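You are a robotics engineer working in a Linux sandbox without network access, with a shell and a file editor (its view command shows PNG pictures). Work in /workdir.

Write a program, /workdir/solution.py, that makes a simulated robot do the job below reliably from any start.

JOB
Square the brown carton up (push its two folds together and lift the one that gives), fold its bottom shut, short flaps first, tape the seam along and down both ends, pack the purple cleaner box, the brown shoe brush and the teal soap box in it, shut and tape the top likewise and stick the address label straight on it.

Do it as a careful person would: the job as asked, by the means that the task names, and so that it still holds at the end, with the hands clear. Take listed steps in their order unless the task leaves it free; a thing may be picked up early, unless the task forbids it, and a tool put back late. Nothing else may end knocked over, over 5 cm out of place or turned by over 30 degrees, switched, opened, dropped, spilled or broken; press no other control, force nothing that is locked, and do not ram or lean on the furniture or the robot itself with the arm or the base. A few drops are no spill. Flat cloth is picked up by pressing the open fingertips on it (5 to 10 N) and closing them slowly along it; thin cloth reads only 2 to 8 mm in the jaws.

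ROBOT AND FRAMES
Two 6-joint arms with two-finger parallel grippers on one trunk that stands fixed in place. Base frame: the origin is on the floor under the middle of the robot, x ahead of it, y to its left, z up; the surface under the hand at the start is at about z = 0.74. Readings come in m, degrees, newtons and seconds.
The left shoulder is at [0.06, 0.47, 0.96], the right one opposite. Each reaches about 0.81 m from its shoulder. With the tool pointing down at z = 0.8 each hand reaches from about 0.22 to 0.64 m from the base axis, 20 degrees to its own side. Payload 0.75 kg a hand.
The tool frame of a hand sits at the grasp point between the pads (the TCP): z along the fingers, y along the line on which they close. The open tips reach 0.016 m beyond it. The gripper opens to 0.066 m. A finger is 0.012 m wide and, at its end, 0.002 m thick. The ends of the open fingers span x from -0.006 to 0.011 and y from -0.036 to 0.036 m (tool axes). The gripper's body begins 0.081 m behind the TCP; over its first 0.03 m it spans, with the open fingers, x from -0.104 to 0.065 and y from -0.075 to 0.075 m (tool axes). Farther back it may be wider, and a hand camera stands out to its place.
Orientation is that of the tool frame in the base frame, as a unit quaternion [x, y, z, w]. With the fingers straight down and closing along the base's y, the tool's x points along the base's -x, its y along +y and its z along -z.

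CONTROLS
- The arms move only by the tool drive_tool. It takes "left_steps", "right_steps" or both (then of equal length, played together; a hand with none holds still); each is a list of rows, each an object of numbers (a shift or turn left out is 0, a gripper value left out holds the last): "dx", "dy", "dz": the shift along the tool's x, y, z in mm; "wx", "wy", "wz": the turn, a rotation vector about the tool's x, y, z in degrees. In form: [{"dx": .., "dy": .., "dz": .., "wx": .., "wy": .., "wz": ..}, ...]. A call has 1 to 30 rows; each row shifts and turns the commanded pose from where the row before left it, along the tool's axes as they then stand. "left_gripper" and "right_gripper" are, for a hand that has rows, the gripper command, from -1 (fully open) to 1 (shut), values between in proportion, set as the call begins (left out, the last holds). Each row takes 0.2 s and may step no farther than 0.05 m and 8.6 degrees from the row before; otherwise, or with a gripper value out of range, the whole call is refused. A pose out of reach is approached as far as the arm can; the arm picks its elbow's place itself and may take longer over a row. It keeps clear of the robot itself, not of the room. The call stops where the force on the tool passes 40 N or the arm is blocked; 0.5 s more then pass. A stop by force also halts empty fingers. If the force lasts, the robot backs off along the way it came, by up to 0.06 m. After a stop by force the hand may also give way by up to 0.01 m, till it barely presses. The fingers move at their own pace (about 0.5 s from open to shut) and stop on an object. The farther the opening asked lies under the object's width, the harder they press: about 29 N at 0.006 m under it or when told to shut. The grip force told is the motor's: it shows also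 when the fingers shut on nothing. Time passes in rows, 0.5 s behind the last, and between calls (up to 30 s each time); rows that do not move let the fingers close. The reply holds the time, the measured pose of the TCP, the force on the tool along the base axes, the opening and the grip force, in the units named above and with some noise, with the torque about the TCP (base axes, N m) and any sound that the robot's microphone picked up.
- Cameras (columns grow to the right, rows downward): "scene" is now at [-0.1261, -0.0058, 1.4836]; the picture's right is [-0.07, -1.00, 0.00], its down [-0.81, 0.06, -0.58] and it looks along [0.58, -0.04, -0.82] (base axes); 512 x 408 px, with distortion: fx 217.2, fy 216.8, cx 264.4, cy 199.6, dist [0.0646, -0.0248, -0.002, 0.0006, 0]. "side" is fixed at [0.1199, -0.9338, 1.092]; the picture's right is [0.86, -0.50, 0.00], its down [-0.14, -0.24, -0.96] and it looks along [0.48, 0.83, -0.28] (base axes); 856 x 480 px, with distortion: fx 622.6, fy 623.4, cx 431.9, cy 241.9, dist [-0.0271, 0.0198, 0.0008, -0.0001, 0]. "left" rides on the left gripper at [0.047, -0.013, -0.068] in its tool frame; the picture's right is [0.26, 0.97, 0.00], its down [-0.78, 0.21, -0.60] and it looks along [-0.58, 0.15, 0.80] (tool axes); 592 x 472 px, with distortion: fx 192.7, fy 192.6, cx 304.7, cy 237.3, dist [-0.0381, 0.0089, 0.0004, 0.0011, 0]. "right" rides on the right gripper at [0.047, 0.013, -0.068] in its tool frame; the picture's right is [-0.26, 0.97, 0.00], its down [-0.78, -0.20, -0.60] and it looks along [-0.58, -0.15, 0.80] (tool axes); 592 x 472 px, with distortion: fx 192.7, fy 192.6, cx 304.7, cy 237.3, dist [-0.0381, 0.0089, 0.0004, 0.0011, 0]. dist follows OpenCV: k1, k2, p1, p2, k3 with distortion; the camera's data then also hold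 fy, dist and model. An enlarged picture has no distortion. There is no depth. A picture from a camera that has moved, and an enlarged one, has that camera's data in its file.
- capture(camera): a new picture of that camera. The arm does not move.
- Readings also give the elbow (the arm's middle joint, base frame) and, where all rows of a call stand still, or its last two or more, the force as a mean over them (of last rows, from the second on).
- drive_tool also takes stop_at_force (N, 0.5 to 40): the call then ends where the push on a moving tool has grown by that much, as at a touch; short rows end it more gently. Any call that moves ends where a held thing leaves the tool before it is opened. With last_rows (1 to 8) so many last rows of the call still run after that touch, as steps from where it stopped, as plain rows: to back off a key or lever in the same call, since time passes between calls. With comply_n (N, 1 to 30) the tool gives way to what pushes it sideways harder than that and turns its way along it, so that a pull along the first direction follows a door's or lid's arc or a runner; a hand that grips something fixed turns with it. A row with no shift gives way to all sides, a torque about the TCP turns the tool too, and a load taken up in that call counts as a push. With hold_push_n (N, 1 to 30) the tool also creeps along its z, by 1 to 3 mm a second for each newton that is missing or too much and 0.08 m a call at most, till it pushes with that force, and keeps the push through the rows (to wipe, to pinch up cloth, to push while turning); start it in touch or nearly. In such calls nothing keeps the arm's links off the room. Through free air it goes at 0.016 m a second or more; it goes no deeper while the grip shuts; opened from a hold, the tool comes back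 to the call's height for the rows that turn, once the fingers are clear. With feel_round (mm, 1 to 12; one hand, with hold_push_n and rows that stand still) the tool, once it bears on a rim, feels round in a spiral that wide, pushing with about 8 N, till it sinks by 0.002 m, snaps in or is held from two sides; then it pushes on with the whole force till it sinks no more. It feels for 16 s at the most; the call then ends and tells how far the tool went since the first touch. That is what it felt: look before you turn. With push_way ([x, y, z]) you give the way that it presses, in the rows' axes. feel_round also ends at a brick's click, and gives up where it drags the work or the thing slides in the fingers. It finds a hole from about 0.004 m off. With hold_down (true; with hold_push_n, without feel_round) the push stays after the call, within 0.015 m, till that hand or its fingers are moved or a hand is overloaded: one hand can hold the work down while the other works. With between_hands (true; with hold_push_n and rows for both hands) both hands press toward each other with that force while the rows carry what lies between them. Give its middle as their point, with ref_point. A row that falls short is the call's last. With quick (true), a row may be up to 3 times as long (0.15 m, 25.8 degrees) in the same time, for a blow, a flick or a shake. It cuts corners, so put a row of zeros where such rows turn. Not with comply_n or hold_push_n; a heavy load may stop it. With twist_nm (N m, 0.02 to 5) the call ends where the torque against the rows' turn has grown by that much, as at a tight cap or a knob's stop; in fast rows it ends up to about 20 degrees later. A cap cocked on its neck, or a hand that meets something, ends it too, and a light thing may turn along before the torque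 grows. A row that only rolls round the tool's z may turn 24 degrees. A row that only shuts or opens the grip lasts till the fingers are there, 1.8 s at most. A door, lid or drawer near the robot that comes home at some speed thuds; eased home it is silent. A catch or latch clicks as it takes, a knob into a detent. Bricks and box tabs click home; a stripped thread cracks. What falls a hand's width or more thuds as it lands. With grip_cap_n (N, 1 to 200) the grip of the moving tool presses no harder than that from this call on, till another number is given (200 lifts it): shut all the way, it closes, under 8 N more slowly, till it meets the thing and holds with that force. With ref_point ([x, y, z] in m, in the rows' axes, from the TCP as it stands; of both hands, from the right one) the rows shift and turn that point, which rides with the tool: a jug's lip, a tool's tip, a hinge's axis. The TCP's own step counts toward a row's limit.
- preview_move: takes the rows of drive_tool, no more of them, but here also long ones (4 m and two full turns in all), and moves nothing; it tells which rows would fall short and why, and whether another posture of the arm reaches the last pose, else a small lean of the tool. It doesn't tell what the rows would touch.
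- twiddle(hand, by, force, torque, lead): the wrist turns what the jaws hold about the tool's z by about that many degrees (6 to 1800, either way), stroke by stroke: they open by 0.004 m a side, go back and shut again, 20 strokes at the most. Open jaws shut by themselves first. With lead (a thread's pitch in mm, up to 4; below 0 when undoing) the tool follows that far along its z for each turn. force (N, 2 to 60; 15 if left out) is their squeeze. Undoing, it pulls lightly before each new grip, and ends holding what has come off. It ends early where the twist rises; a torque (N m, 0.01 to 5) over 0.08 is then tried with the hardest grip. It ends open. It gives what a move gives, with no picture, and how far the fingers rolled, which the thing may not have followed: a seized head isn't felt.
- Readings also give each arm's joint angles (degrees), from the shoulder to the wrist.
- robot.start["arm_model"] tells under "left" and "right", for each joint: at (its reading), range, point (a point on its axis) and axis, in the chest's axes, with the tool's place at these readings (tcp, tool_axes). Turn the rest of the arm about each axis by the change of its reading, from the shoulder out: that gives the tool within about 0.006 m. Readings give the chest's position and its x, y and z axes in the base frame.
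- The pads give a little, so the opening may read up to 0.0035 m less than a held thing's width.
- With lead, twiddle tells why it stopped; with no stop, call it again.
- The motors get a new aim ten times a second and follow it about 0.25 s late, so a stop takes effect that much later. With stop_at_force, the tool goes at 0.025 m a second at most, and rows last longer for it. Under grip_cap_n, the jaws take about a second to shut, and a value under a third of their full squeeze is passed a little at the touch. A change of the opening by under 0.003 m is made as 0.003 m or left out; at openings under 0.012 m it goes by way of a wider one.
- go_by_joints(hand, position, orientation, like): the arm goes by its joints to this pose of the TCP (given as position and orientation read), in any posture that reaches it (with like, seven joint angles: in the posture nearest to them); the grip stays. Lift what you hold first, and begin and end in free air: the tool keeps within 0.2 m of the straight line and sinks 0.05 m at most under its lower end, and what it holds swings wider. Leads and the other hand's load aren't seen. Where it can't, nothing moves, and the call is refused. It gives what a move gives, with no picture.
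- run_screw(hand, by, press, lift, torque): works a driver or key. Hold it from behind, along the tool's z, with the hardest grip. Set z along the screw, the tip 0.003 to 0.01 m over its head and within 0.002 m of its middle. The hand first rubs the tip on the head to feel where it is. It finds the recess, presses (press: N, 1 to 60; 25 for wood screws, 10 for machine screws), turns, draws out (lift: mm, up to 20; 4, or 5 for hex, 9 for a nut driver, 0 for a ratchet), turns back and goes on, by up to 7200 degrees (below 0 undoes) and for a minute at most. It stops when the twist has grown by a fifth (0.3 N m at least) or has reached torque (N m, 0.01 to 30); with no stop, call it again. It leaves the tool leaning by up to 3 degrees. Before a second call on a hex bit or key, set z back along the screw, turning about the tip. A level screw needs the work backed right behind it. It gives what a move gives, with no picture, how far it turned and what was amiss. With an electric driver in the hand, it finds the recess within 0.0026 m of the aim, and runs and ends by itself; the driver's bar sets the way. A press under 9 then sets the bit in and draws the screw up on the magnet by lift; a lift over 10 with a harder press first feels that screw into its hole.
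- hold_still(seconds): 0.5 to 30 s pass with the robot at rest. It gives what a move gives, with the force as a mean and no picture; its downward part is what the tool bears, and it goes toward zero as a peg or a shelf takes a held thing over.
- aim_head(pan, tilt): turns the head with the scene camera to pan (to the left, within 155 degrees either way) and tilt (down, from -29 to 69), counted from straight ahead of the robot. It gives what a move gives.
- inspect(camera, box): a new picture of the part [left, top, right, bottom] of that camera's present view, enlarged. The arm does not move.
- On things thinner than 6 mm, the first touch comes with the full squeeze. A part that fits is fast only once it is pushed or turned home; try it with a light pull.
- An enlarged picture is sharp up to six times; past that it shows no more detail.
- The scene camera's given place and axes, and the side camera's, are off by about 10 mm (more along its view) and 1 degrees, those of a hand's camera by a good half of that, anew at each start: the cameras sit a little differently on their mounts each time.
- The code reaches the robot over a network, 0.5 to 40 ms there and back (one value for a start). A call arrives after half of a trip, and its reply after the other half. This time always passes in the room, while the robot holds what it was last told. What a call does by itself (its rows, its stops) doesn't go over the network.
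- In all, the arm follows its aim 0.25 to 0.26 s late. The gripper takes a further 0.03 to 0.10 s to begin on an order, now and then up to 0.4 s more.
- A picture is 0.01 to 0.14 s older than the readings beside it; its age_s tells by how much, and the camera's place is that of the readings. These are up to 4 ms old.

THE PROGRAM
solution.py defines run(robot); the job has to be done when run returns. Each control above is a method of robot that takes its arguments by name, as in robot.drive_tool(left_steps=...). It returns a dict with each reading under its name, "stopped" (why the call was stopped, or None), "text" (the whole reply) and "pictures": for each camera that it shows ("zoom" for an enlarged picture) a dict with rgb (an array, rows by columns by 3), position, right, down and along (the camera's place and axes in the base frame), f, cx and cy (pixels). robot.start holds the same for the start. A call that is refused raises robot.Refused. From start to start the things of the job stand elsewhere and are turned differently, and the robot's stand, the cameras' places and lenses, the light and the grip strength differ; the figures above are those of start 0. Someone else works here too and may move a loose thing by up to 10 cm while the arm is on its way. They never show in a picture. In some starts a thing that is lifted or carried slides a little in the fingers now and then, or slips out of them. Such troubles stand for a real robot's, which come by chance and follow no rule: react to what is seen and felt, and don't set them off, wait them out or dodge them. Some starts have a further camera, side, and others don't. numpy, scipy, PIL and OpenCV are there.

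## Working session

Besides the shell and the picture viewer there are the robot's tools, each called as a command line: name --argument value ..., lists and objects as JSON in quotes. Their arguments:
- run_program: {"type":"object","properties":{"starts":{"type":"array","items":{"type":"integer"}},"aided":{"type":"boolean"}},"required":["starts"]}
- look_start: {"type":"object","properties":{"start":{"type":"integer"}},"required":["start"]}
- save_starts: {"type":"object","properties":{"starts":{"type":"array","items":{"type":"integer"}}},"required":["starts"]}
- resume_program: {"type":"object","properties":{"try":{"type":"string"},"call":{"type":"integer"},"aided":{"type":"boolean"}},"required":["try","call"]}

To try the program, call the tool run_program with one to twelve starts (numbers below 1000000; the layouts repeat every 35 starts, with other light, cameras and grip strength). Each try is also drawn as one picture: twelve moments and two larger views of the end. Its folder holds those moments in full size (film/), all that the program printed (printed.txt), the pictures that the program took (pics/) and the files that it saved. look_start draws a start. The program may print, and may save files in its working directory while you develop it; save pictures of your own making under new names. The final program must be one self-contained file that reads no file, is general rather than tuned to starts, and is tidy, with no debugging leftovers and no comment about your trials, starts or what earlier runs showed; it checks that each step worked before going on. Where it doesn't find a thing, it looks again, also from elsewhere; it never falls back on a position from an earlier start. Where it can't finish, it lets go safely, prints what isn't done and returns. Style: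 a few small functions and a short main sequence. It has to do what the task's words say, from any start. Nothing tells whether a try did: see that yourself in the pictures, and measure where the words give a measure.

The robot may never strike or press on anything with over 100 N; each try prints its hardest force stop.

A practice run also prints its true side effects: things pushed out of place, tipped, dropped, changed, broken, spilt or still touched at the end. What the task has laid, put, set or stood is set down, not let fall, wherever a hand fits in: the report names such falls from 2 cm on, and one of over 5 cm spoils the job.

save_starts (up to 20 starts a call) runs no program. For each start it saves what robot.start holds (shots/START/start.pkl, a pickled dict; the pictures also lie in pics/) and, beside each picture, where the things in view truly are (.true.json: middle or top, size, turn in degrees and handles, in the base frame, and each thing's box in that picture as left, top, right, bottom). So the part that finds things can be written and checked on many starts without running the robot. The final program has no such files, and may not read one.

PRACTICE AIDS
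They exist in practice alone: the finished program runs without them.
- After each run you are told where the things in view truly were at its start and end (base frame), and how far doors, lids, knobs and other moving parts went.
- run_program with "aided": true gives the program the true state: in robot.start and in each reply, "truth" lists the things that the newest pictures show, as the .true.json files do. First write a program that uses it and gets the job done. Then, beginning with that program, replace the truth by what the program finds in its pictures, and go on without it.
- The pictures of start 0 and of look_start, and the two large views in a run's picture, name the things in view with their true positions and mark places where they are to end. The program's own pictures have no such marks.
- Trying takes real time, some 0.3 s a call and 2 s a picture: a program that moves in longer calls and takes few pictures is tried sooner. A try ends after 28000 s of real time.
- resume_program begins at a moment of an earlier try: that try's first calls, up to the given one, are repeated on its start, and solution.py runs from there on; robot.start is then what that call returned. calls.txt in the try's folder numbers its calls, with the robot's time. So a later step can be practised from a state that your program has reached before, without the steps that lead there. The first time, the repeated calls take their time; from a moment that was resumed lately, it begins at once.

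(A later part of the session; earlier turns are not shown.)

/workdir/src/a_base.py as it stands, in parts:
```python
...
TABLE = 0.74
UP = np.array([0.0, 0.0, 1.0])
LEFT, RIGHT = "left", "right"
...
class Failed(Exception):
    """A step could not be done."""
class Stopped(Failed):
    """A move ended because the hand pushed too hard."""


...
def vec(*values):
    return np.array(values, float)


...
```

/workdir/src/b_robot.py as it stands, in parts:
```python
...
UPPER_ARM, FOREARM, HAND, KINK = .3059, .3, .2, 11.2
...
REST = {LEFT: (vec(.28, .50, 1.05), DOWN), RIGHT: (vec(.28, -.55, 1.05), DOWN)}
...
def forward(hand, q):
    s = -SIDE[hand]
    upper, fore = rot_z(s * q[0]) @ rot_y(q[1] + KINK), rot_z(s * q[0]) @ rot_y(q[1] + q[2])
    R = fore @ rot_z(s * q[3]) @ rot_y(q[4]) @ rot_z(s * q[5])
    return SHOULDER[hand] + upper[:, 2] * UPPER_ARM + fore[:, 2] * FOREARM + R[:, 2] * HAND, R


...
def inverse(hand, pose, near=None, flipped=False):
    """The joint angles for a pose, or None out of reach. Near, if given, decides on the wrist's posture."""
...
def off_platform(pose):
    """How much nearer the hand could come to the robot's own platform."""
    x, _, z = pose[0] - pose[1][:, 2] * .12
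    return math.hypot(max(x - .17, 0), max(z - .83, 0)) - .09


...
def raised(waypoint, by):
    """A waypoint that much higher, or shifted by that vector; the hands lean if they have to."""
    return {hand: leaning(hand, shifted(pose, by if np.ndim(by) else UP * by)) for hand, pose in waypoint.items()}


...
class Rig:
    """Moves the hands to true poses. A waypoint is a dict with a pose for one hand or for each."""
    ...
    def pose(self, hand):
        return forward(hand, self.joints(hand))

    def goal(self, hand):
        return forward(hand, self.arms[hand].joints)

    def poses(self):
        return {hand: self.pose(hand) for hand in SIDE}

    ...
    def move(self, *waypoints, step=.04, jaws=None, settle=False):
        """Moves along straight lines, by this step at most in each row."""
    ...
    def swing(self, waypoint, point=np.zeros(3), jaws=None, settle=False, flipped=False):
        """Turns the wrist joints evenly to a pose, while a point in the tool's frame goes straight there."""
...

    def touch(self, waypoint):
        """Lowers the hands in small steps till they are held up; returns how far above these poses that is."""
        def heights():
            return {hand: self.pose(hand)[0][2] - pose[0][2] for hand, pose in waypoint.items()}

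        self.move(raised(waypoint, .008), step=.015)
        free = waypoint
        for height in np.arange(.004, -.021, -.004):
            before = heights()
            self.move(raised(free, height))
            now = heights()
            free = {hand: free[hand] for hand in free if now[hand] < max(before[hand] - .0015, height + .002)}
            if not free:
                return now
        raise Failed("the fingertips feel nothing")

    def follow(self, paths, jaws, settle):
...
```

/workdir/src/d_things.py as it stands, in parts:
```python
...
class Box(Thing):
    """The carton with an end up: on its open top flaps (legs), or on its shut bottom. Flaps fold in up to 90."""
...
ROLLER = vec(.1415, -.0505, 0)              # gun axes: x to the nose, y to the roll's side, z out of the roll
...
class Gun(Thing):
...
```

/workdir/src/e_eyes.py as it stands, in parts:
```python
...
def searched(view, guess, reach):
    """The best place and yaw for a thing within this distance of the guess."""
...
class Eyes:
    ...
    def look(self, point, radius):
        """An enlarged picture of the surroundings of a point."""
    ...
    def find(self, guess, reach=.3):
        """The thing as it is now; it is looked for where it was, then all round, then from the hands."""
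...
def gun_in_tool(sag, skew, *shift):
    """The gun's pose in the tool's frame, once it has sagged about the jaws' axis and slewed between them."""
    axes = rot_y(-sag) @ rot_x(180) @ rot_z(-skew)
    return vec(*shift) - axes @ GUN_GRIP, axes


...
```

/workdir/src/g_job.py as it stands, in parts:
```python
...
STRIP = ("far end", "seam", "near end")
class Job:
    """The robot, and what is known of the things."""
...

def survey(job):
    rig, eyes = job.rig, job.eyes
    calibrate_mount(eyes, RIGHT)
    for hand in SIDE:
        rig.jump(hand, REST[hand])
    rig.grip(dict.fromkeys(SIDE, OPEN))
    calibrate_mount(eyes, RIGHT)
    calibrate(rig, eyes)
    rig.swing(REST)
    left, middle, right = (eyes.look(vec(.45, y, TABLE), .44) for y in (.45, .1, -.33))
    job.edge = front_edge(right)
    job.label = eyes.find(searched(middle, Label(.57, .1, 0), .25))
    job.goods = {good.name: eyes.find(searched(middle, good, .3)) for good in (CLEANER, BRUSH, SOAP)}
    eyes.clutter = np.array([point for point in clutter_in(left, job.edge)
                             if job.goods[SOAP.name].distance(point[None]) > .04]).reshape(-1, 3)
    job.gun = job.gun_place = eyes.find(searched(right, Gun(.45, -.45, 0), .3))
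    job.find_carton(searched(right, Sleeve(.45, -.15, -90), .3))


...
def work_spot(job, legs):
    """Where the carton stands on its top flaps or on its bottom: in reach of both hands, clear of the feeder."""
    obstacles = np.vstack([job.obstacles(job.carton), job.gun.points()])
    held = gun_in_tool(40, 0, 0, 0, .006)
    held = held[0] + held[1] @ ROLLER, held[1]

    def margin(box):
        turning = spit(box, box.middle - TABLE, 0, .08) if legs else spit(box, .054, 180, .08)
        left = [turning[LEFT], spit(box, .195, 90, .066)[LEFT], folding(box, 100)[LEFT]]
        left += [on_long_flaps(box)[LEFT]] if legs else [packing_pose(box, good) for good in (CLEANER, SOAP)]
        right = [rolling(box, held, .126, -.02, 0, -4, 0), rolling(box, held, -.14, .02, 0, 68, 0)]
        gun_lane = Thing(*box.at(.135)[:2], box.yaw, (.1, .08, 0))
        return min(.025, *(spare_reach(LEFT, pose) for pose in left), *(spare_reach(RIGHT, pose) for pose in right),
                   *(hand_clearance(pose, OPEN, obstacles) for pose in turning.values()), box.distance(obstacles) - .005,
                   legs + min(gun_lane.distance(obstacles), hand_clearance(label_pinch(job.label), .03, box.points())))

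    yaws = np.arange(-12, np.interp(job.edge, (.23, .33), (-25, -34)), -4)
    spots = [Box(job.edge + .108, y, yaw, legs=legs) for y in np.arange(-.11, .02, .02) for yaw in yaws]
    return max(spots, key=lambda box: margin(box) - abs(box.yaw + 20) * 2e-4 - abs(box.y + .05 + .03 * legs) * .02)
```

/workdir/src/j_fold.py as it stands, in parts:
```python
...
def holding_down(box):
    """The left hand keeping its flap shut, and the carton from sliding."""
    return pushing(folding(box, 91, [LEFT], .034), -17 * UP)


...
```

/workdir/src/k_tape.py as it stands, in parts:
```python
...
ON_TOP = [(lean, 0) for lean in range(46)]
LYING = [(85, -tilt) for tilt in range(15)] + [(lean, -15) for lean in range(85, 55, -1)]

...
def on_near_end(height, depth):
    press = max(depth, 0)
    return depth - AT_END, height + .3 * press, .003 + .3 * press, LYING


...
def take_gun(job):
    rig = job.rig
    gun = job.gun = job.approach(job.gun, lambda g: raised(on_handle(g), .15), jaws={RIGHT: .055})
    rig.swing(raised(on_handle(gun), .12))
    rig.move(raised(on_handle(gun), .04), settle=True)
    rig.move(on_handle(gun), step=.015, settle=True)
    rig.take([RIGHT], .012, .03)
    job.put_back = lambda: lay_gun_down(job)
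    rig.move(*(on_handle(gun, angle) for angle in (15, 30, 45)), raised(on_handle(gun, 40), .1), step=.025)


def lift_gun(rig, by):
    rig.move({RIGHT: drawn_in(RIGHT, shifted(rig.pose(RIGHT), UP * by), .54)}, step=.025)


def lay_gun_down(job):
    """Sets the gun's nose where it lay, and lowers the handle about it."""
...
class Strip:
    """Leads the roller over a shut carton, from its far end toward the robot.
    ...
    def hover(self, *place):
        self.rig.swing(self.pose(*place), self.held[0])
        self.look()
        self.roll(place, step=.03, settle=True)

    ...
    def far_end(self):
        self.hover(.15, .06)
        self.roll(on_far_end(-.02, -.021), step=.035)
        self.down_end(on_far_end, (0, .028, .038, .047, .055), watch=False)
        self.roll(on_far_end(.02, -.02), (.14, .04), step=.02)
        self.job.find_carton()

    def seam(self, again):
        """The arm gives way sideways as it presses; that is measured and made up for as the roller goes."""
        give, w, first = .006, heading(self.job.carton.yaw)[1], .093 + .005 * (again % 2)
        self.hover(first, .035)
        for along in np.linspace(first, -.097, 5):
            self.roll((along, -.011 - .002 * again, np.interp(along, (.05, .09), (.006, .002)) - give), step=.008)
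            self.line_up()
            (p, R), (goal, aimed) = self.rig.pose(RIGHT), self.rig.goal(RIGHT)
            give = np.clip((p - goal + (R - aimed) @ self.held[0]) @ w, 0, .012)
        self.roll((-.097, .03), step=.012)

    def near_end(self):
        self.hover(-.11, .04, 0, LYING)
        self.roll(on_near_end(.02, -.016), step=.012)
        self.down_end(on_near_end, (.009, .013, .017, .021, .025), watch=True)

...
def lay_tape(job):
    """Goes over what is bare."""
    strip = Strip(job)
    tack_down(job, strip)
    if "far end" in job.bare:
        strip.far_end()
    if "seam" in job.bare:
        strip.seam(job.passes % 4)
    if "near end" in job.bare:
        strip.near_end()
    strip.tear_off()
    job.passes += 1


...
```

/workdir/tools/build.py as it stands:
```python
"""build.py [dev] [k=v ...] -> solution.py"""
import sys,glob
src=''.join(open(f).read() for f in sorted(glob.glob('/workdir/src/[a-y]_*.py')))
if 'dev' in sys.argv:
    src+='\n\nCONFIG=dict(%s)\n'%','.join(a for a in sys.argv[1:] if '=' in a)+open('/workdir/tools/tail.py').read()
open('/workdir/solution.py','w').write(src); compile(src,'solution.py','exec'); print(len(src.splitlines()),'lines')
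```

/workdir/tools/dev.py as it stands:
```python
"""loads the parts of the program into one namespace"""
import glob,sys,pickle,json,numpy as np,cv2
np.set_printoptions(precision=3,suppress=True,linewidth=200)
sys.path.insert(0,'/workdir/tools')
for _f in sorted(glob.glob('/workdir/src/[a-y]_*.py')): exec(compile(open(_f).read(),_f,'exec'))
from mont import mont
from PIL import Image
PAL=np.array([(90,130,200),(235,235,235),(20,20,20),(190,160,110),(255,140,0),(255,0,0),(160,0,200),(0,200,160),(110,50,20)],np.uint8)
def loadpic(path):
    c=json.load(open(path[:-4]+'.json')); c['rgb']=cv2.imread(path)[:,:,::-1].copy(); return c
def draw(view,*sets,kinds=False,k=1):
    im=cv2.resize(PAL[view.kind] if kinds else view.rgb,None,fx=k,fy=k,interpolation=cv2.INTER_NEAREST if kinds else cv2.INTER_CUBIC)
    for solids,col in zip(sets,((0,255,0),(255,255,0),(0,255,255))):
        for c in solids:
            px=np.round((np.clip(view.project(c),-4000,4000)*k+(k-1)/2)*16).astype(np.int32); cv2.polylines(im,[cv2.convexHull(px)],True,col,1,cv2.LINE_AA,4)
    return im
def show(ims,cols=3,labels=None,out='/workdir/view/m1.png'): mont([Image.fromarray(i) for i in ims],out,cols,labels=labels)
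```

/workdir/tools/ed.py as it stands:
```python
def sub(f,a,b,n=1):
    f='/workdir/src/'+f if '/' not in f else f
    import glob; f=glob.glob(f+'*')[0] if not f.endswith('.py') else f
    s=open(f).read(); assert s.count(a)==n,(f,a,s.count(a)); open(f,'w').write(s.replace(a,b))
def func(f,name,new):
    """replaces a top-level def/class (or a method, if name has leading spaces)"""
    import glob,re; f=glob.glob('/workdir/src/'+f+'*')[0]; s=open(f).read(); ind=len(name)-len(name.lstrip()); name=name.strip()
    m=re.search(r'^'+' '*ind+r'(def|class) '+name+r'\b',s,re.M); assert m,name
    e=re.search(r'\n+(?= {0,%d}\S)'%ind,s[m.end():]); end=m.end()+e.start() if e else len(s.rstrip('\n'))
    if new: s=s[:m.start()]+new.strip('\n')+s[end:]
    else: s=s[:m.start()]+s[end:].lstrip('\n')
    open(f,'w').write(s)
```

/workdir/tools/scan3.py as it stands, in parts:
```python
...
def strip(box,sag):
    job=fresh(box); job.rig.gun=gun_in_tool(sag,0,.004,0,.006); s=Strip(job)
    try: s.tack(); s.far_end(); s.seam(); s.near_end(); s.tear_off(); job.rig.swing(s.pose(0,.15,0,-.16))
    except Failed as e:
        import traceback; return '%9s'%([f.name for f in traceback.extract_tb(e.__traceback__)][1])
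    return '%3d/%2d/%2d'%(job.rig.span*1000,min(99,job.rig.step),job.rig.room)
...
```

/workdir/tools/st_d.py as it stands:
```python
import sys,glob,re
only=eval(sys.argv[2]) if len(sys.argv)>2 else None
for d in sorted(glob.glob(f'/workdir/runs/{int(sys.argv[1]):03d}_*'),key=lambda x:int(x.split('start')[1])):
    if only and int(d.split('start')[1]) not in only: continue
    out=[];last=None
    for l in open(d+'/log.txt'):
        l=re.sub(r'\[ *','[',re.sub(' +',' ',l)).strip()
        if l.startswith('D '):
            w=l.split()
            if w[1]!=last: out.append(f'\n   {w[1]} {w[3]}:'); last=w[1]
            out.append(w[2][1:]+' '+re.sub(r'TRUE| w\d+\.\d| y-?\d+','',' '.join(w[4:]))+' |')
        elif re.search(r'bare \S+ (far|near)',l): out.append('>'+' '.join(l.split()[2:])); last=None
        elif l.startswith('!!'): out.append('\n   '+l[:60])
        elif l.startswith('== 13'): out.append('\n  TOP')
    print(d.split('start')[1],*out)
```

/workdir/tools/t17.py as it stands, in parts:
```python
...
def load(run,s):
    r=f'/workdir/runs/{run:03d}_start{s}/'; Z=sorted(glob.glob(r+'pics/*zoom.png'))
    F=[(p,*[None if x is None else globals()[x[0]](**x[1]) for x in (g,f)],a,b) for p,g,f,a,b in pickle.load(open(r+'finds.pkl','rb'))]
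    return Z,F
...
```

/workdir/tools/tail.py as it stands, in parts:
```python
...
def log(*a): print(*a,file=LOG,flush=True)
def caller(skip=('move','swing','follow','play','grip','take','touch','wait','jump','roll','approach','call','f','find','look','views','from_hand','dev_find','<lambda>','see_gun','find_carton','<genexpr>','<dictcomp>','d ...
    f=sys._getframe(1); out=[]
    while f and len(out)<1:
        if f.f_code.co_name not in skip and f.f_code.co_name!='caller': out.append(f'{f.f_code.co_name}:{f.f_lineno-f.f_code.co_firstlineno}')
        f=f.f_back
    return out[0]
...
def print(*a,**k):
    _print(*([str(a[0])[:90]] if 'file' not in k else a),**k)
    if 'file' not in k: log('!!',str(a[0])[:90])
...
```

View /workdir/view/m1.png

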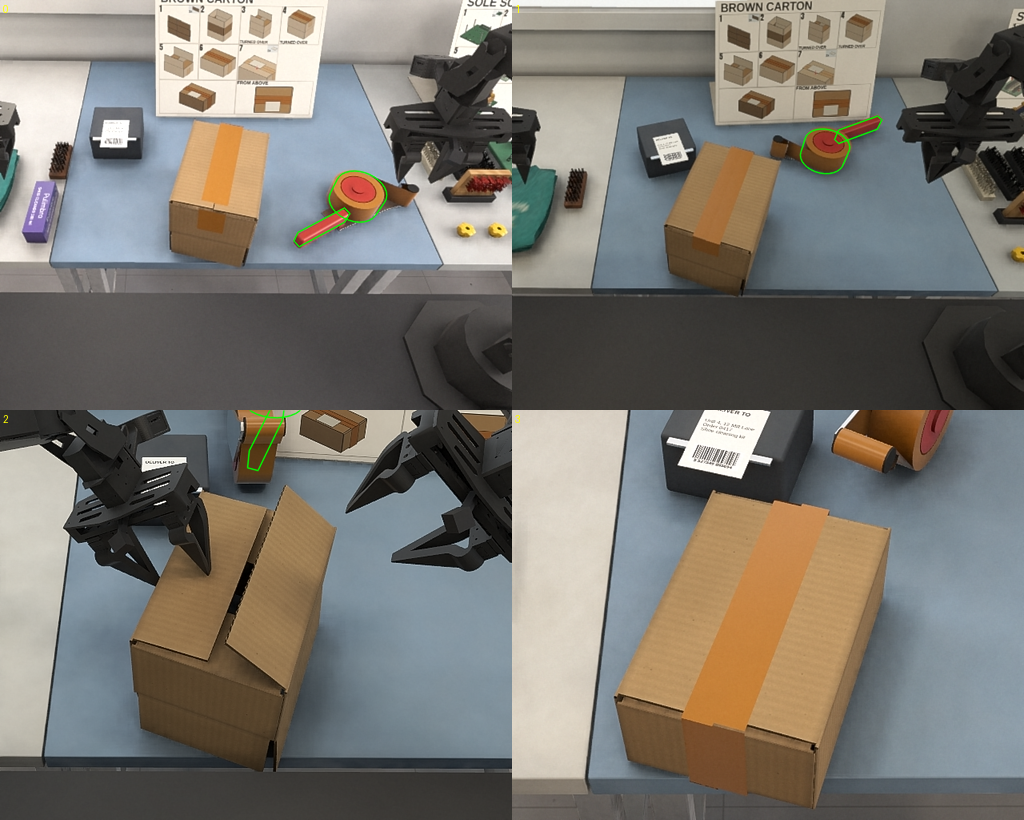

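```bash
cd /workdir/tools; grep -n "off_platform\|work_spot\|job.gun\b\|lift_gun\|drawn_in" ../src/*.py tail.py | cut -c1-170; sed -n 120,200p tail.py | cut -c1-220
```

```text
../src/b_robot.py:56:def off_platform(pose):
../src/b_robot.py:65:    return off_platform(pose) > 0 and room(q) > 5 and q[4] > 15 and np.linalg.norm(to_wrist(hand, pose)) < .594
../src/b_robot.py:88:def drawn_in(hand, pose, span=.57):
../src/g_job.py:74:    job.gun = job.gun_place = eyes.find(searched(right, Gun(.45, -.45, 0), .3))
../src/g_job.py:80:    gun = job.gun.points()
../src/g_job.py:89:def work_spot(job, legs):
../src/g_job.py:91:    obstacles = np.vstack([job.obstacles(job.carton), job.gun.points()])
../src/i_erect.py:103:        return min(.012, *(min(off_platform(pose), spare_reach(hand, pose)) for hand, pose in poses))
../src/j_fold.py:52:    rig, spot = job.rig, work_spot(job, legs=True)
../src/j_fold.py:126:    rig, spot, height = job.rig, work_spot(job, legs=False), job.carton.middle - TABLE
../src/k_tape.py:47:    gun = job.gun = job.approach(job.gun, lambda g: raised(on_handle(g), .15), jaws={RIGHT: .055})
../src/k_tape.py:56:def lift_gun(rig, by):
../src/k_tape.py:57:    rig.move({RIGHT: drawn_in(RIGHT, shifted(rig.pose(RIGHT), UP * by), .54)}, step=.025)
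../src/k_tape.py:63:    lift_gun(rig, max(0, job.carton.top + .13 - place_of(RIGHT, rig.joints(RIGHT), roller)[2]))
../src/k_tape.py:70:    job.put_back, job.gun = None, place
../src/k_tape.py:87:            if np.linalg.norm(to_wrist(RIGHT, pose)) < .548 and off_platform(pose) > 0:
../src/k_tape.py:171:        lift_gun(self.rig, .14)
tail.py:6:def caller(skip=('move','swing','follow','play','grip','take','touch','wait','jump','roll','approach','call','f','find','look','views','from_hand','dev_find','<
tail.py:157:        job=Job.__new__(Job); job.robot=spy; job.rig=Rig(spy); job.put_back=job.lifted=None; job.bare=set(STRIP); job.passes=0; job.roller_error=0.; vars(job)
    box=job.carton; _fh=job.eyes.from_hand; view=_fh(LEFT); job.eyes.from_hand=lambda h:view; r=_inside(job,good); del job.eyes.from_hand
    m=view.outline(Thing(box.x,box.y,box.yaw,(.22,.15,.04)).solids())
    log(f'     inside cap{job.robot.hp} {good.name} {r}',*[f"{g.name[:2]}{(cv2.morphologyEx(np.isin(view.kind,g.colours).astype(np.uint8),cv2.MORPH_OPEN,disc(2))*m).sum()/max(1,view.outline(in_carton(box,g).solids()).sum
def pack_state(o):
    if isinstance(o,Thing): return ('T',type(o).__name__,dict(vars(o)))
    if isinstance(o,dict): return {k:pack_state(v) for k,v in o.items()}
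    return o
def unpack_state(o):
    if isinstance(o,tuple) and len(o)==3 and isinstance(o[0],str) and o[0]=='T': return globals()[o[1]](**o[2])
    if isinstance(o,dict): return {k:unpack_state(v) for k,v in o.items()}
    return o
_print=print
def print(*a,**k):
    _print(*([str(a[0])[:90]] if 'file' not in k else a),**k)
    if 'file' not in k: log('!!',str(a[0])[:90])
TRIES=CONFIG.get('tries',2); _attempt=attempt; STATES=[]
def checkpoint(job,number,name):
        spy=job.robot; spy.job=job; log(f"== {number} {name} after call {spy.n} t={spy.last['time_s']} real {time.time()-spy.t0:.0f}")
        STATES.append(dict(number=number,n=spy.n,pics=spy.pics,t=spy.last['time_s'],pos=spy.last['left_position']+spy.last['right_position'],job=pack_state({k:v for k,v in vars(job).items() if k not in('robot','rig','eye
                           arms={h:dict(vars(x)) for h,x in job.rig.arms.items()},eyes=(job.eyes.fix,job.eyes.mount,dict(vars(job.eyes.whole)) if not STATES else None,job.eyes.clutter)))
        pickle.dump(STATES,open('states.pkl','wb'))
def attempt(job,step,*a):
    spy=job.robot; number=next((i for i,s in enumerate(STEPS) if s[1:]==(step,*a)),None)
    if number is not None:
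        checkpoint(job,number,step.__name__)
        if number==1: log('fix',job.eyes.fix*vec(1e3,1e3,1e3,1,1,1),*[x.offset for x in job.rig.arms.values()],job.eyes.mount[RIGHT][0],'edge',job.edge)
        if number>CONFIG.get('to',99): raise GaveUp
    return _attempt(job,step,*a)
_run=run
if os.path.exists('/workdir/tools/exp.py') and CONFIG.get('exp'): exec(open('/workdir/tools/exp.py').read())
def run(robot):
    spy=Spy(robot); s=robot.start; SPY.append(spy)
    try:
        if s['time_s']==0: return globals()[CONFIG['exp']](Job(spy)) if CONFIG.get('exp') else _run(spy)
        pos=s['left_position']+s['right_position']
        S=[(np.abs(np.subtract(x['pos'],pos)).max()+abs(x['t']-s['time_s'])*1e-4,f,x,X[0]) for f in glob.glob(f"/workdir/runs/{CONFIG.get('src',0):03d}_*/states.pkl") for X in [pickle.load(open(f,'rb'))] for x in X]
        d,f,x,first=min(S,key=lambda k:k[0]); log('state from',f,x['number'],d); spy.n=x['n']
        job=Job.__new__(Job); job.robot=spy; job.rig=Rig(spy); job.put_back=job.lifted=None; job.bare=set(STRIP); job.passes=0; job.roller_error=0.; vars(job).update(unpack_state(x['job'])); job.gun_place=getattr(job,'gu
        for h,a in job.rig.arms.items(): vars(a).update(x['arms'][h])
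        e=job.eyes=Eyes.__new__(Eyes); e.rig,e.robot,e.fix,e.mount=job.rig,spy,*x['eyes'][:2]; e.clutter=x['eyes'][3] if len(x['eyes'])>3 else job.clutter-UP*.04; e.whole=View.__new__(View); vars(e.whole).update(first['e
        spy.job=job
        if CONFIG.get('exp'): return globals()[CONFIG['exp']](job)
        for number,(_,step,*a) in enumerate(STEPS):
            if number>=x['number']: attempt(job,step,*a)
        let_go(job)
    except GaveUp: pass
    except Exception: log(traceback.format_exc()); _print(traceback.format_exc()[-600:])
    finally:
        if spy.job and spy.job.carton: spy.job.eyes.look(spy.job.carton.at(z=.83),.2); log('END',spy.n,spy.last['time_s'],carton_text(spy.T)); log(*[f"\n    {n}: { {k:v for k,v in t.items() if k not in('box','name')} }" 
```

```bash
cd /workdir/tools; cat > /tmp/e2.py <<'E'
from ed import *
func('b_','off_platform','''
def off_body(pose):
    """How much nearer the hand could come to the robot's own platform, or the wrist to its column."""
    x, _, z = pose[0] - pose[1][:, 2] * .12
    return min(math.hypot(max(x - .17, 0), max(z - .83, 0)) - .09, pose[0][0] - pose[1][0, 2] * HAND + .15)
''')
sub('b_','off_platform(pose) > 0','off_body(pose) > 0'); sub('i_','off_platform','off_body')
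func('b_','drawn_in','')
sub('b_','''    def touch(self, waypoint):''','''    def draw_in(self, hand, up):
        """Raises an arm, then bends it if it is stretched: the friction of both at once would read as a collision."""
        path, R = [self.arms[hand].joints], self.goal(hand)[1]
        bend = max(0, 75 - path[0][2])
        for by in (vec(0, -120 * up - .6 * bend, -.5, 0, 0, 0), vec(0, .5, bend, 0, 0, 0)):
            for q in np.linspace(path[-1], path[-1] + by, 2 + int(np.abs(by).max() / 2))[1:]:
                p, axes = forward(hand, q)
                path.append(inverse(hand, (p + (R - axes)[:, 2] * HAND, R), path[-1]))
        self.follow({hand: path}, None, False)

    def touch(self, waypoint):''')
sub('a_','"""A move ended because the hand pushed too hard."""','"""A move ended early: the hand pushed too hard, or the arm could go no farther."""')
func('k_','lift_gun','')
sub('k_','''    lift_gun(rig, max(0,''','''    rig.draw_in(RIGHT, max(0,''')
sub('k_','''        lift_gun(self.rig, .14)''','''        self.rig.move(raised({RIGHT: self.rig.pose(RIGHT)}, .14), step=.025)''')
sub('k_','off_platform(pose) > 0','off_body(pose) > .01')
func('k_','    roll','''
    def insist(self, move, *poses, **how):
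        """Friction may stop a move, and the robot may keep the hand a little off its own body."""
        for _ in range(3):
            with suppress(Stopped):
                return move(*poses, **how)
            self.rig.move(holding_down(self.job.carton), step=.01)      # a stop also ends the left hand's push
        if np.linalg.norm(self.rig.pose(RIGHT)[0] - poses[-1][RIGHT][0]) > .025:
            raise Failed("the tape gun is held up")

    def roll(self, *places, step=.007, settle=False):
        self.insist(self.rig.move, *(self.pose(*place) for place in places), step=step, settle=settle)
''')
sub('k_','self.rig.swing(self.pose(*place), self.held[0])','self.insist(self.rig.swing, self.pose(*place), point=self.held[0])')
sub('k_','''    job.put_back = lambda: lay_gun_down(job)''','''    job.gun, job.put_back = None, lambda: lay_gun_down(job)''')
sub('k_','''    if "far end" in job.bare:
        strip.far_end()
    if "seam" in job.bare:
        strip.seam(job.passes % 4)
    if "near end" in job.bare:
        strip.near_end()
''','''    for name, lay in zip(STRIP, (strip.far_end, strip.seam, strip.near_end)):
        if name in job.bare:
            lay()
            job.bare.remove(name)
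''')
sub('k_','''    def seam(self, again):''','''    def seam(self):''')
sub('k_','''        give, w, first = .006,''','''        again = self.job.passes % 4
        give, w, first = .006,''')
sub('k_','''    rig = job.rig
    if job.bare:
''','''    rig = job.rig
    if job.gun is None:                     # it has slipped out
        rig.swing(REST)
        find_gun(job)
    if job.bare:
''')
sub('g_','''    job.gun = job.gun_place = eyes.find(searched(right, Gun(.45, -.45, 0), .3))''','''    job.gun_place = find_gun(job)''')
sub('g_','''def survey(job):''','''def find_gun(job):
    job.gun = job.eyes.find(searched(job.eyes.look(vec(.45, -.33, TABLE), .44), Gun(.45, -.4, 0), .33))
    return job.gun


def survey(job):''')
sub('tail.py'.join(['/workdir/tools/','']),"'lift_gun'","'insist','draw_in'")
E
PYTHONPATH=.:$PYTHONPATH python /tmp/e2.py; python build.py dev tries=4; cat > /tmp/t9.py <<'E'
from dev import *
import types
def unpack_state(o):
    if isinstance(o,tuple) and len(o)==3 and isinstance(o[0],str) and o[0]=='T': return globals()[o[1]](**o[2])
    if isinstance(o,dict): return {k:unpack_state(v) for k,v in o.items()}
    return o
src=open('/workdir/src/g_job.py').read(); s=src[src.index('def work_spot'):]
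s=s.replace('def work_spot(job, legs)','def ws(job, legs, X)').replace('job.edge + .108','X').replace('    return max(spots,','    b= max(spots,')+'    return b,margin(b)\n'
exec(s)
for d in sorted(glob.glob('/workdir/runs/08[56]_*'))+glob.glob('/workdir/runs/096_start33'):
    S=pickle.load(open(d+'/states.pkl','rb')); x=[k for k in S if k['number']==5]
    if not x: continue
    x=x[0]; job=Job.__new__(Job); vars(job).update(unpack_state(x['job']))
    job.eyes=types.SimpleNamespace(clutter=x['eyes'][3] if len(x['eyes'])>3 else job.clutter-UP*.04)
    if job.edge>.26: continue
    print(d[-7:],'%.3f'%job.edge,'lab %.2f %.2f'%(job.label.x,job.label.y),*[f"| {b.y:.2f} {b.yaw:.0f} m{m*1000:.0f}" for legs in(True,False) for X in (job.edge+.108,.365) for b,m in [ws(job,legs,X)]])
E
PYTHONPATH=.:$PYTHONPATH python /tmp/t9.py
```

```text
2183 lines
_start0 0.239 lab 0.60 0.01 | -0.09 -20 m25 | -0.09 -20 m25 | -0.07 -20 m25 | -0.07 -20 m25
_start1 0.239 lab 0.56 0.18 | -0.09 -20 m25 | -0.11 -16 m25 | -0.07 -20 m25 | -0.07 -16 m24
start11 0.239 lab 0.56 0.19 | -0.09 -20 m25 | -0.11 -20 m25 | -0.05 -20 m25 | -0.05 -16 m25
start13 0.245 lab 0.56 0.06 | -0.09 -20 m25 | -0.07 -20 m25 | -0.05 -20 m24 | -0.07 -16 m22
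start14 0.236 lab 0.58 -0.01 | -0.09 -20 m25 | -0.09 -20 m25 | -0.07 -24 m24 | -0.07 -24 m23
start16 0.239 lab 0.54 0.03 | -0.09 -20 m25 | -0.11 -12 m25 | -0.07 -16 m23 | -0.07 -16 m14
start17 0.242 lab 0.54 0.14 | -0.09 -12 m25 | -0.07 -12 m25 | -0.07 -12 m24 | -0.05 -12 m16
start18 0.233 lab 0.54 0.15 | -0.07 -16 m24 | -0.07 -12 m21 | -0.09 -20 m20 | -0.07 -12 m15
_start2 0.239 lab 0.51 0.15 | -0.03 -12 m21 | -0.01 -12 m8 | -0.09 -16 m13 | -0.07 -12 m8
_start4 0.239 lab 0.55 0.05 | -0.09 -20 m25 | -0.09 -16 m25 | -0.07 -20 m22 | -0.07 -16 m19
_start8 0.248 lab 0.56 0.18 | -0.11 -20 m25 | -0.11 -20 m25 | -0.07 -16 m25 | -0.07 -16 m25
start19 0.239 lab 0.53 0.03 | -0.07 -20 m25 | -0.11 -12 m25 | -0.07 -16 m20 | -0.07 -12 m13
start20 0.236 lab 0.55 0.04 | -0.09 -20 m25 | -0.07 -20 m25 | -0.07 -20 m21 | -0.07 -16 m16
start21 0.248 lab 0.55 0.14 | -0.09 -16 m25 | -0.09 -12 m25 | -0.07 -12 m25 | -0.05 -12 m21
start22 0.245 lab 0.55 0.01 | -0.09 -20 m25 | -0.09 -20 m25 | -0.07 -20 m23 | -0.07 -24 m17
start23 0.239 lab 0.54 0.10 | -0.05 -20 m25 | -0.09 -12 m25 | -0.07 -12 m23 | -0.03 -12 m18
start25 0.233 lab 0.53 0.07 | -0.09 -16 m25 | -0.07 -12 m25 | -0.05 -16 m20 | -0.03 -12 m12
start27 0.242 lab 0.56 0.18 | -0.09 -20 m25 | -0.11 -20 m25 | -0.07 -20 m25 | -0.07 -16 m23
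start30 0.230 lab 0.53 0.02 | -0.09 -20 m25 | -0.11 -12 m20 | -0.07 -16 m19 | -0.09 -16 m8
start33 0.236 lab 0.53 0.08 | -0.05 -20 m25 | -0.07 -12 m25 | -0.07 -12 m22 | -0.03 -12 m15
```

```bash
cd /workdir/tools; cat > /tmp/e3.py <<'E'
from ed import *
sub('k_','LYING = [(85, -tilt) for tilt in range(15)] + [(lean, -15) for lean in range(85, 55, -1)]','LYING = sorted(itertools.product(range(56, 86), range(-15, 1)), key=lambda way: -2 * way[0] - way[1])')
sub('g_','Box(job.edge + .108, y, yaw, legs=legs)','Box(max(job.edge + .108, .355), y, yaw, legs=legs)')
E
PYTHONPATH=.:$PYTHONPATH python /tmp/e3.py; python build.py dev tries=4; cat > /tmp/t10.py <<'E'
from dev import *
import types,time
class R:
    def __init__(s): s.arms={RIGHT:types.SimpleNamespace(joints=vec(26,39,67,80,47,-83))}
    goal=Rig.goal; draw_in=Rig.draw_in
    def follow(s,p,*a):
        for q in p[RIGHT][::3]+p[RIGHT][-1:]: print(np.round(q),np.round(forward(RIGHT,q)[0],3))
R().draw_in(RIGHT,.12)
for sag in (0,20,47):
    h=gun_in_tool(sag,0,0,0,.006); h=h[0]+h[1]@ROLLER,h[1]
    for legs in (True,False):
        s=Strip.__new__(Strip); s.held=h; s.job=types.SimpleNamespace(carton=Box(.345,-.05,-20,legs=legs),roller_error=0); t=time.time()
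        for hh in (-.016,-.054):
            p=s.pose(*on_near_end(hh,-.016))[RIGHT]; G=p[1]@h[1]; print(sag,legs,hh,np.round(p[0],3),'lean %.0f'%math.degrees(math.acos(-G[2,0])),'tilt %.0f'%math.degrees(math.asin(G[2,2])),'%.3f'%off_body(p),'%.2fs'%(time.time()-t))
E
PYTHONPATH=.:$PYTHONPATH python /tmp/t10.py; cat ../src/i_erect.py
```

```text
2183 lines
[ 26.  39.  67.  80.  47. -83.] [ 0.579 -0.057  1.011]
[ 26.  33.  67.  75.  48. -75.] [ 0.566 -0.063  1.064]
[ 26.  27.  67.  70.  50. -68.] [ 0.549 -0.071  1.115]
[ 26.  22.  67.  65.  52. -61.] [ 0.527 -0.082  1.164]
[ 26.  20.  70.  66.  52. -62.] [ 0.52  -0.085  1.161]
[ 26.  20.  74.  70.  50. -69.] [ 0.521 -0.085  1.134]
[ 26.  20.  74.  70.  50. -69.] [ 0.521 -0.085  1.134]
0 True -0.016 [0.041 0.063 0.942] lean 85 tilt 0 0.022 0.00s
0 True -0.054 [0.046 0.071 0.91 ] lean 83 tilt 10 0.010 0.00s
0 False -0.016 [0.061 0.078 0.899] lean 75 tilt 15 0.010 0.01s
0 False -0.054 [0.089 0.077 0.901] lean 60 tilt 14 0.010 0.03s
20 True -0.016 [0.039 0.064 0.942] lean 85 tilt -0 0.026 0.00s
20 True -0.054 [0.045 0.062 0.923] lean 79 tilt -0 0.011 0.00s
20 False -0.016 [0.058 0.059 0.914] lean 70 tilt 1 0.010 0.01s
20 False -0.054 [0.076 0.066 0.897] lean 62 tilt 7 0.010 0.02s
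47 True -0.016 [0.043 0.064 0.958] lean 80 tilt 0 0.011 0.00s
47 True -0.054 [0.043 0.064 0.92 ] lean 80 tilt 0 0.011 0.00s
47 False -0.016 [0.051 0.061 0.906] lean 73 tilt -0 0.012 0.01s
47 False -0.054 [0.066 0.056 0.894] lean 64 tilt 0 0.012 0.02s


# ------------------------------------------------------------------ squaring the carton and standing it up

def both(pose_of):
    return {hand: pose_of(hand) for hand in SIDE}


def pressing_flat(sleeve, hands):
    """Fingertips on the flat carton: the right ones on its middle, or those of each hand near a fold."""
    places = {LEFT: (-.08, 210), RIGHT: (.17, 270)} if LEFT in hands else {RIGHT: (.085, 270)}
    return {hand: leaning(hand, by_tip(sleeve.at(along, 0, TABLE + .013), frame(-UP, heading(sleeve.yaw + roll)[0])))
            for hand, (along, roll) in places.items()}


def slide_flat(job):
    """Slides the flat carton to where both folds are free; it takes both hands to turn it."""
    rig, spot = job.rig, squaring_spot(job)
    for _ in range(5):
        if job.find_carton().is_at(spot, .012, 7):
            return
        upright = all(-pressing_flat(s, SIDE)[LEFT][1][2, 2] > cos(19) for s in (job.carton, spot))
        jaws = {LEFT: 0, RIGHT: OPEN} if upright and abs(job.carton.yaw - spot.yaw) > 5 else {RIGHT: OPEN}
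        sleeve = job.approach(job.carton, lambda s: raised(pressing_flat(s, jaws), .1), jaws=jaws)
        clear_of_feeder = replace(sleeve.toward(spot, .3), x=spot.x + (sleeve.x - spot.x) * .3)
        rig.move(raised(pressing_flat(sleeve, jaws), .025))
        lift = rig.touch(pressing_flat(sleeve, jaws))
        rig.move(*(pushing({hand: shifted(pose, UP * lift[hand]) for hand, pose in pressing_flat(s, jaws).items()},
                           -10 * UP) for s in (sleeve, clear_of_feeder, spot)), step=.015)
        rig.move(raised(pressing_flat(spot, jaws), .14))
        job.carton = spot
    if not job.find_carton().is_at(spot, .025, 10):
        raise Failed("the flat carton does not slide to its place")


def at_fold(sleeve, hand, tilt, along, height):
    """The shut left fingers, or the lower of the open right ones, pointing at a fold of the lying carton."""
    u, v = heading(sleeve.yaw)
    R = frame(tilted(SIDE[hand] * u, tilt), -v)
    return by_tip(sleeve.at(along, 0, TABLE + height) + R[:, 1] * (OPEN / 2 if hand == RIGHT else 0), R)


def shearing(sleeve, shear, lift, slack=0.0):
    """The left hand as a stop at one fold, and the right one on the arc of the fold that gives."""
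    tilt, along, height = (np.interp(shear, (18, 40, 60, 90, 100, 108, 124), values) for values in (
        (40, 40, 45, 62, 62, 62, 62), (-.104, -.109, -.114, -.114, -.12, -.17, -.28),
        (.0025, .0025, .004, .03, .03, .07, .14)))
    radius, press = np.interp(shear, (15, 60), (.15, .146)) + slack, np.interp(shear, (15, 40, 70), (.01, .006, .002))
    return {LEFT: at_fold(sleeve, LEFT, tilt, along, height + lift[LEFT]),
            RIGHT: at_fold(sleeve, RIGHT, 35, HALF_LENGTH + radius * cos(shear) - press,
                           .004 + radius * sin(shear) + lift[RIGHT])}


def beside_folds(sleeve, height):
    return {LEFT: at_fold(sleeve, LEFT, 40, -.128, height), RIGHT: at_fold(sleeve, RIGHT, 35, .278, height)}


def square_up(job):
    """Pushes the folds together, lifts the right one, and bends the carton past square, as it springs back."""
    rig = job.rig
    if job.find_carton(replace(job.carton, shear=job.carton.shear + 1)).shear < 12:
        job.carton = replace(job.carton, shear=2)
        slide_flat(job)
    sleeve = job.approach(job.carton, lambda s: beside_folds(s, .1), jaws={LEFT: 0, RIGHT: OPEN})
    rig.move(beside_folds(sleeve, .025))
    lift, first = rig.touch(beside_folds(sleeve, 0)), min(sleeve.shear, 80)
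    rig.move(beside_folds(sleeve, .012 + .15 * sin(first - 2)) | {LEFT: beside_folds(sleeve, .01)[LEFT]}, step=.02)
    sleeve = sleeve.moved(-heading(sleeve.yaw)[0] * .02)        # it is pushed up against the left hand
    rig.move(shearing(sleeve, first, lift, .04), step=.015, settle=True)
    rig.move(*(shearing(sleeve, first + more, lift) for more in (0, 5, 10, 16, 23)), step=.007)
    if rig.lag(LEFT) + rig.lag(RIGHT) > .026:
        raise Failed("the folds do not give")
    job.carton = replace(sleeve, shear=60)
    rig.move(*(shearing(sleeve, shear, lift) for shear in range(36, 141, 8) if shear > first + 23), step=.018)
    rig.wait(12)
    rig.move(*({RIGHT: shearing(sleeve, shear, lift, slack)[RIGHT]} for shear, slack in (
        (128, .014), (115, .024), (100, .03), (85, .04), (65, .09))), step=.025)
    if not 80 < job.find_carton(replace(sleeve, shear=90)).shear < 104:
        raise Failed("the carton is not square")


def pinching(pivot, yaw, upright, dip, back=0.0):
    """Both hands on the short bottom flaps of the carton, turned up so far about the far edge of its front wall."""
    u, v, up = (rot_z(yaw) @ rot_x(-upright)).T
    middle, way = pivot - v * (HALF_TUBE + .095 + back) + up * (.079 + back), v * cos(dip) - up * sin(dip)
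    return both(lambda hand: by_tip(middle - SIDE[hand] * u * .112, frame(way + SIDE[hand] * u * .2, -up)))


def far_edge(sleeve):
    return sleeve.at(HALF_WIDTH * cos(sleeve.shear), HALF_TUBE)


def standing(sleeve, spot, dip, part):
    """The hands part of the way to standing the carton at this spot; it rocks upright from there."""
    pivot = far_edge(sleeve) * (1 - part) + spot.at(0, -.079) * part + UP * .025
    return pinching(pivot, sleeve.toward(spot, part).yaw, 79 * part, dip)


def best_dip(sleeve, spot):
    """How steeply the hands are to point down: enough to keep off the robot's platform, and within their reach."""
    def margin(dip):
        poses = [*pinching(far_edge(sleeve), sleeve.yaw, 0, dip).items(), *standing(sleeve, spot, dip, 1).items()]
        return min(.012, *(min(off_body(pose), spare_reach(hand, pose)) for hand, pose in poses))

    return max(range(24, 66, 2), key=margin)


def stand_up(job):
    """Stands the carton on its top flaps."""
    rig, spot = job.rig, Box(job.edge + .105, 0, -90)
    if isinstance(job.carton, Box):
        return

    def before_flaps(sleeve, back):
        return pinching(far_edge(sleeve), sleeve.yaw, 0, best_dip(sleeve, spot), back)

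    rig.move(at_least(rig.poses(), 1.0))
    sleeve = job.approach(job.carton, lambda s: raised(before_flaps(s, .035), .12), jaws=dict.fromkeys(SIDE, .04))
    rig.move(before_flaps(sleeve, .035), settle=True)
    rig.move(before_flaps(sleeve, 0), step=.012, settle=True)
    rig.take(SIDE, .001, .014)
    dip = best_dip(sleeve, spot)
    path = [standing(sleeve, spot, dip, part) for part in np.linspace(0, 1, 7)]
    job.put_back = lambda: rig.move(path[0], raised(path[0], -.02), step=.02)
    rig.move(*path, step=.025, settle=True)
    job.put_back, job.carton = None, spot
    with suppress(Stopped):
        rig.move(raised(path[-1], -.022), step=.005)
    rig.grip(dict.fromkeys(SIDE, .04))
    rig.move(raised(standing(sleeve, spot, min(dip, 36), 1), .045), step=.02)
    job.find_carton()
```

```bash
cd /workdir/tools; sed -i 's/key=lambda way: -2 \* way\[0\] - way\[1\]/key=lambda way: -5 * way[0] - way[1]/; s/off_body(pose) > .01:/off_body(pose) > .008:/' ../src/k_tape.py; python build.py dev tries=4; PYTHONPATH=.:$PYTHONPATH python /tmp/t10.py | tail -12; python st_d.py 96 | cut -c1-200 | head -40; cat ../src/l_label.py
```

```text
2183 lines
0 True -0.016 [0.041 0.063 0.942] lean 85 tilt 0 0.022 0.00s
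0 True -0.054 [0.045 0.072 0.903] lean 85 tilt 12 0.008 0.00s
0 False -0.016 [0.06  0.077 0.9  ] lean 74 tilt 14 0.009 0.01s
0 False -0.054 [0.087 0.079 0.898] lean 61 tilt 15 0.009 0.02s
20 True -0.016 [0.039 0.064 0.942] lean 85 tilt -0 0.026 0.00s
20 True -0.054 [0.043 0.073 0.903] lean 85 tilt 11 0.008 0.00s
20 False -0.016 [0.054 0.079 0.891] lean 77 tilt 15 0.009 0.01s
20 False -0.054 [0.073 0.081 0.884] lean 67 tilt 15 0.009 0.02s
47 True -0.016 [0.04  0.073 0.942] lean 85 tilt 9 0.008 0.00s
47 True -0.054 [0.042 0.076 0.903] lean 85 tilt 13 0.009 0.00s
47 False -0.016 [0.051 0.078 0.892] lean 77 tilt 12 0.008 0.01s
47 False -0.054 [0.066 0.076 0.881] lean 68 tilt 11 0.008 0.02s
6 
   !! stand_up: a pose is out of reach 
   far sag42: -31 d28 R > R | -44 d28 R > R | -16 d28 R > R | 
   near sag22: -31 d17 R > R | -44 d9 R > R | -16 d17 > | -16 d21 R > R | >far ### >near ### 
   !! seal_bottom: tape is missing on the seam >far ### >near ### 
  TOP 
   far sag45: -31 d28 R > R | -44 d28 R > RR | -16 d28 R > R | 
   near sag35: -31 d9 R > R | -44 d13 R > R | -16 d9 R > R | >far ### >near ###
24 
   !! park: stopped in row 1 (left hand): the held thing left t 
   !! park: the jaws did not close on the thing 
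   far sag46: -31 d38 R > R | -44 d38 R > RR | -16 d38 R > R | 
   near sag38: -31 d9 R > R | -44 d9 R > R | -16 d17 > | -16 d25 > | >far ### >near ### 
  TOP 
   far sag46: -31 d38 R > R | -44 d38 R > RR | -16 d38 R > R | 
   near sag44: -31 d9 R > R | -44 d17 > | -44 d25 > | -16 d25 > | -16 d25 > | >far ### >near .## 
   !! seal_top: tape is missing on the near end and the seam 
   near sag39: -31 d13 R > R | -44 d9 R > RR | -16 d9 R > R | >far ### >near ###
31 
   !! park: the jaws did not close on the thing 
   far sag42: -31 d28 R > R | -44 d28 R > RR | -16 d28 R > R | 
   near sag30: -31 d9 R > R | -44 d9 R > R | -16 d9 R > R | >far ### >near ### 
  TOP 
   far sag13: -31 d28 R > R | -44 d28 R > RR | -16 d28 R > R | 
   near sag13: -31 d9 R > R | 
   !! seal_top: the tape gun is held up 
   far sag19: -31 d28 R > R | -44 d28 R > R | -16 d28 R > R | 
   !! seal_top: the tape gun is held up 
   !! seal_top: stopped in row 10 (right hand): the force on th 
   !! While letting go: stopped in row 4 (right hand): the forc 
   !! While letting go: stopped in row 4 (right hand): the forc 
   !! While letting go: stopped in row 4 (right hand): the forc 
   !! While letting go: stopped in row 4 (right hand): the forc 
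   !! seal_top: the tape gun is not to be seen 
   !! Not done: shut and tape the top; take the label; stick it
33 
   far sag43: -31 d38 R > R | -44 d38 R > R | -16 d28 R > RR | 
   !! seal_bottom: the tape gun is held up -31 d38 R > R | -44 d47 > | -44 d38 R > R | -16 d47 > R | 
   !! seal_bottom: the tape gun is held up 
   !! While letting go: a pose is out of reach 


# ------------------------------------------------------------------ the label

PINCHED = .037                              # from the label's middle to the fingertips


def label_pinch(label, dip=24, z=None):
    """The left fingers above and below the label's near edge, coming from the left and dipping with the label."""
    along, across = heading(label.yaw)
    R = turn(across * dip) @ frame(heading(label.yaw - 45)[0], heading(label.yaw - 135)[0])
    return by_tip(label.at(-PINCHED, 0, z or TABLE + label.size[2]), R)


def take_label(job):
    rig = job.rig
    rig.jump(LEFT, READY[LEFT])
    rig.jump(LEFT, shifted(label_pinch(job.label), vec(-.08, .08, .2)), flipped=True)
    label = job.label = job.approach(job.label, lambda l: raised(backed({LEFT: label_pinch(l)}, .06), .09),
                                     jaws={LEFT: .024}, flipped=True)
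    pinch, back = {LEFT: label_pinch(label)}, -heading(label.yaw)[0]
    rig.move(backed(pinch, .035), settle=True)
    rig.move(pinch, step=.008, settle=True)
    rig.grip({LEFT: 0})
    rig.move(raised(pinch, back * .03 + UP * .012), raised(pinch, back * .07 + UP * .07), step=.01)
    rig.move(raised(pinch, back * .08 + UP * .19))
    rig.swing(laying(label_spot(job.carton), .16))
    view = next(job.eyes.views(label))
    if agreement(view, fitted(view, label)) > .6:
        raise Failed("the label stayed in the feeder")


def laying(spot, height):
    """The hand on the arc by which the label, free end first, comes down on its place."""
    forward_by = .011 + .06 - math.sqrt(.06 ** 2 - min(height, .048) ** 2)
    pose = label_pinch(spot, 58, TABLE + spot.size[2] + .017 + height)
    return {LEFT: shifted(pose, heading(spot.yaw)[0] * forward_by)}


def dabbing(spot, along, height):
    u, w = heading(spot.yaw)
    return {RIGHT: leaning(RIGHT, by_tip(spot.at(along, 0, TABLE + spot.size[2] + height), frame(tilted(w, 22), -u)))}


def label_spot(box):
    return Label(*box.at(0, -.04)[:2], box.yaw, (.09, .06, box.top - TABLE))


def lay_label(job):
    """Lays the label on the top, beside the seam and along it; the right hand holds it while the left one leaves."""
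    rig = job.rig
    box = job.approach(job.carton, lambda b: laying(label_spot(b), .11) | backed(dabbing(label_spot(b), .04, 0), .14),
                       jaws={RIGHT: 0})
    spot = job.label = label_spot(box)
    rig.move(laying(spot, .065), settle=True)
    rig.move(*(laying(spot, height) for height in (.048, .04, .03, .02, .01, 0)), step=.006)
    rig.move(dabbing(spot, .03, .015), settle=True)
    with suppress(Stopped):
        rig.move(pushing(dabbing(spot, .03, -.002), -8 * UP), step=.005)
    rig.grip({LEFT: .012})
    rig.move(backed(laying(spot, 0), .04), step=.008)
    rig.move(raised(backed(laying(spot, 0), .1), heading(box.yaw)[1] * .15 + UP * .05) | dabbing(spot, .03, .015))


def press_label(job):
    rig, spot = job.rig, job.label
    for along in (0, -.03, .03):
        rig.move(dabbing(spot, along, .015), step=.02)
        rig.move(pushing(dabbing(spot, along, -.002), -8 * UP), dabbing(spot, along, .015), step=.007)
    rig.move(backed(dabbing(spot, .03, .05), .16))
    if not job.eyes.find(spot).is_at(spot, .04, 8):
        raise Failed("the label is not straight on the top")
```

```bash
cd /workdir/tools; python build.py dev tries=6; cp -r ../src ../src_bak_097
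```

```text
2183 lines
```

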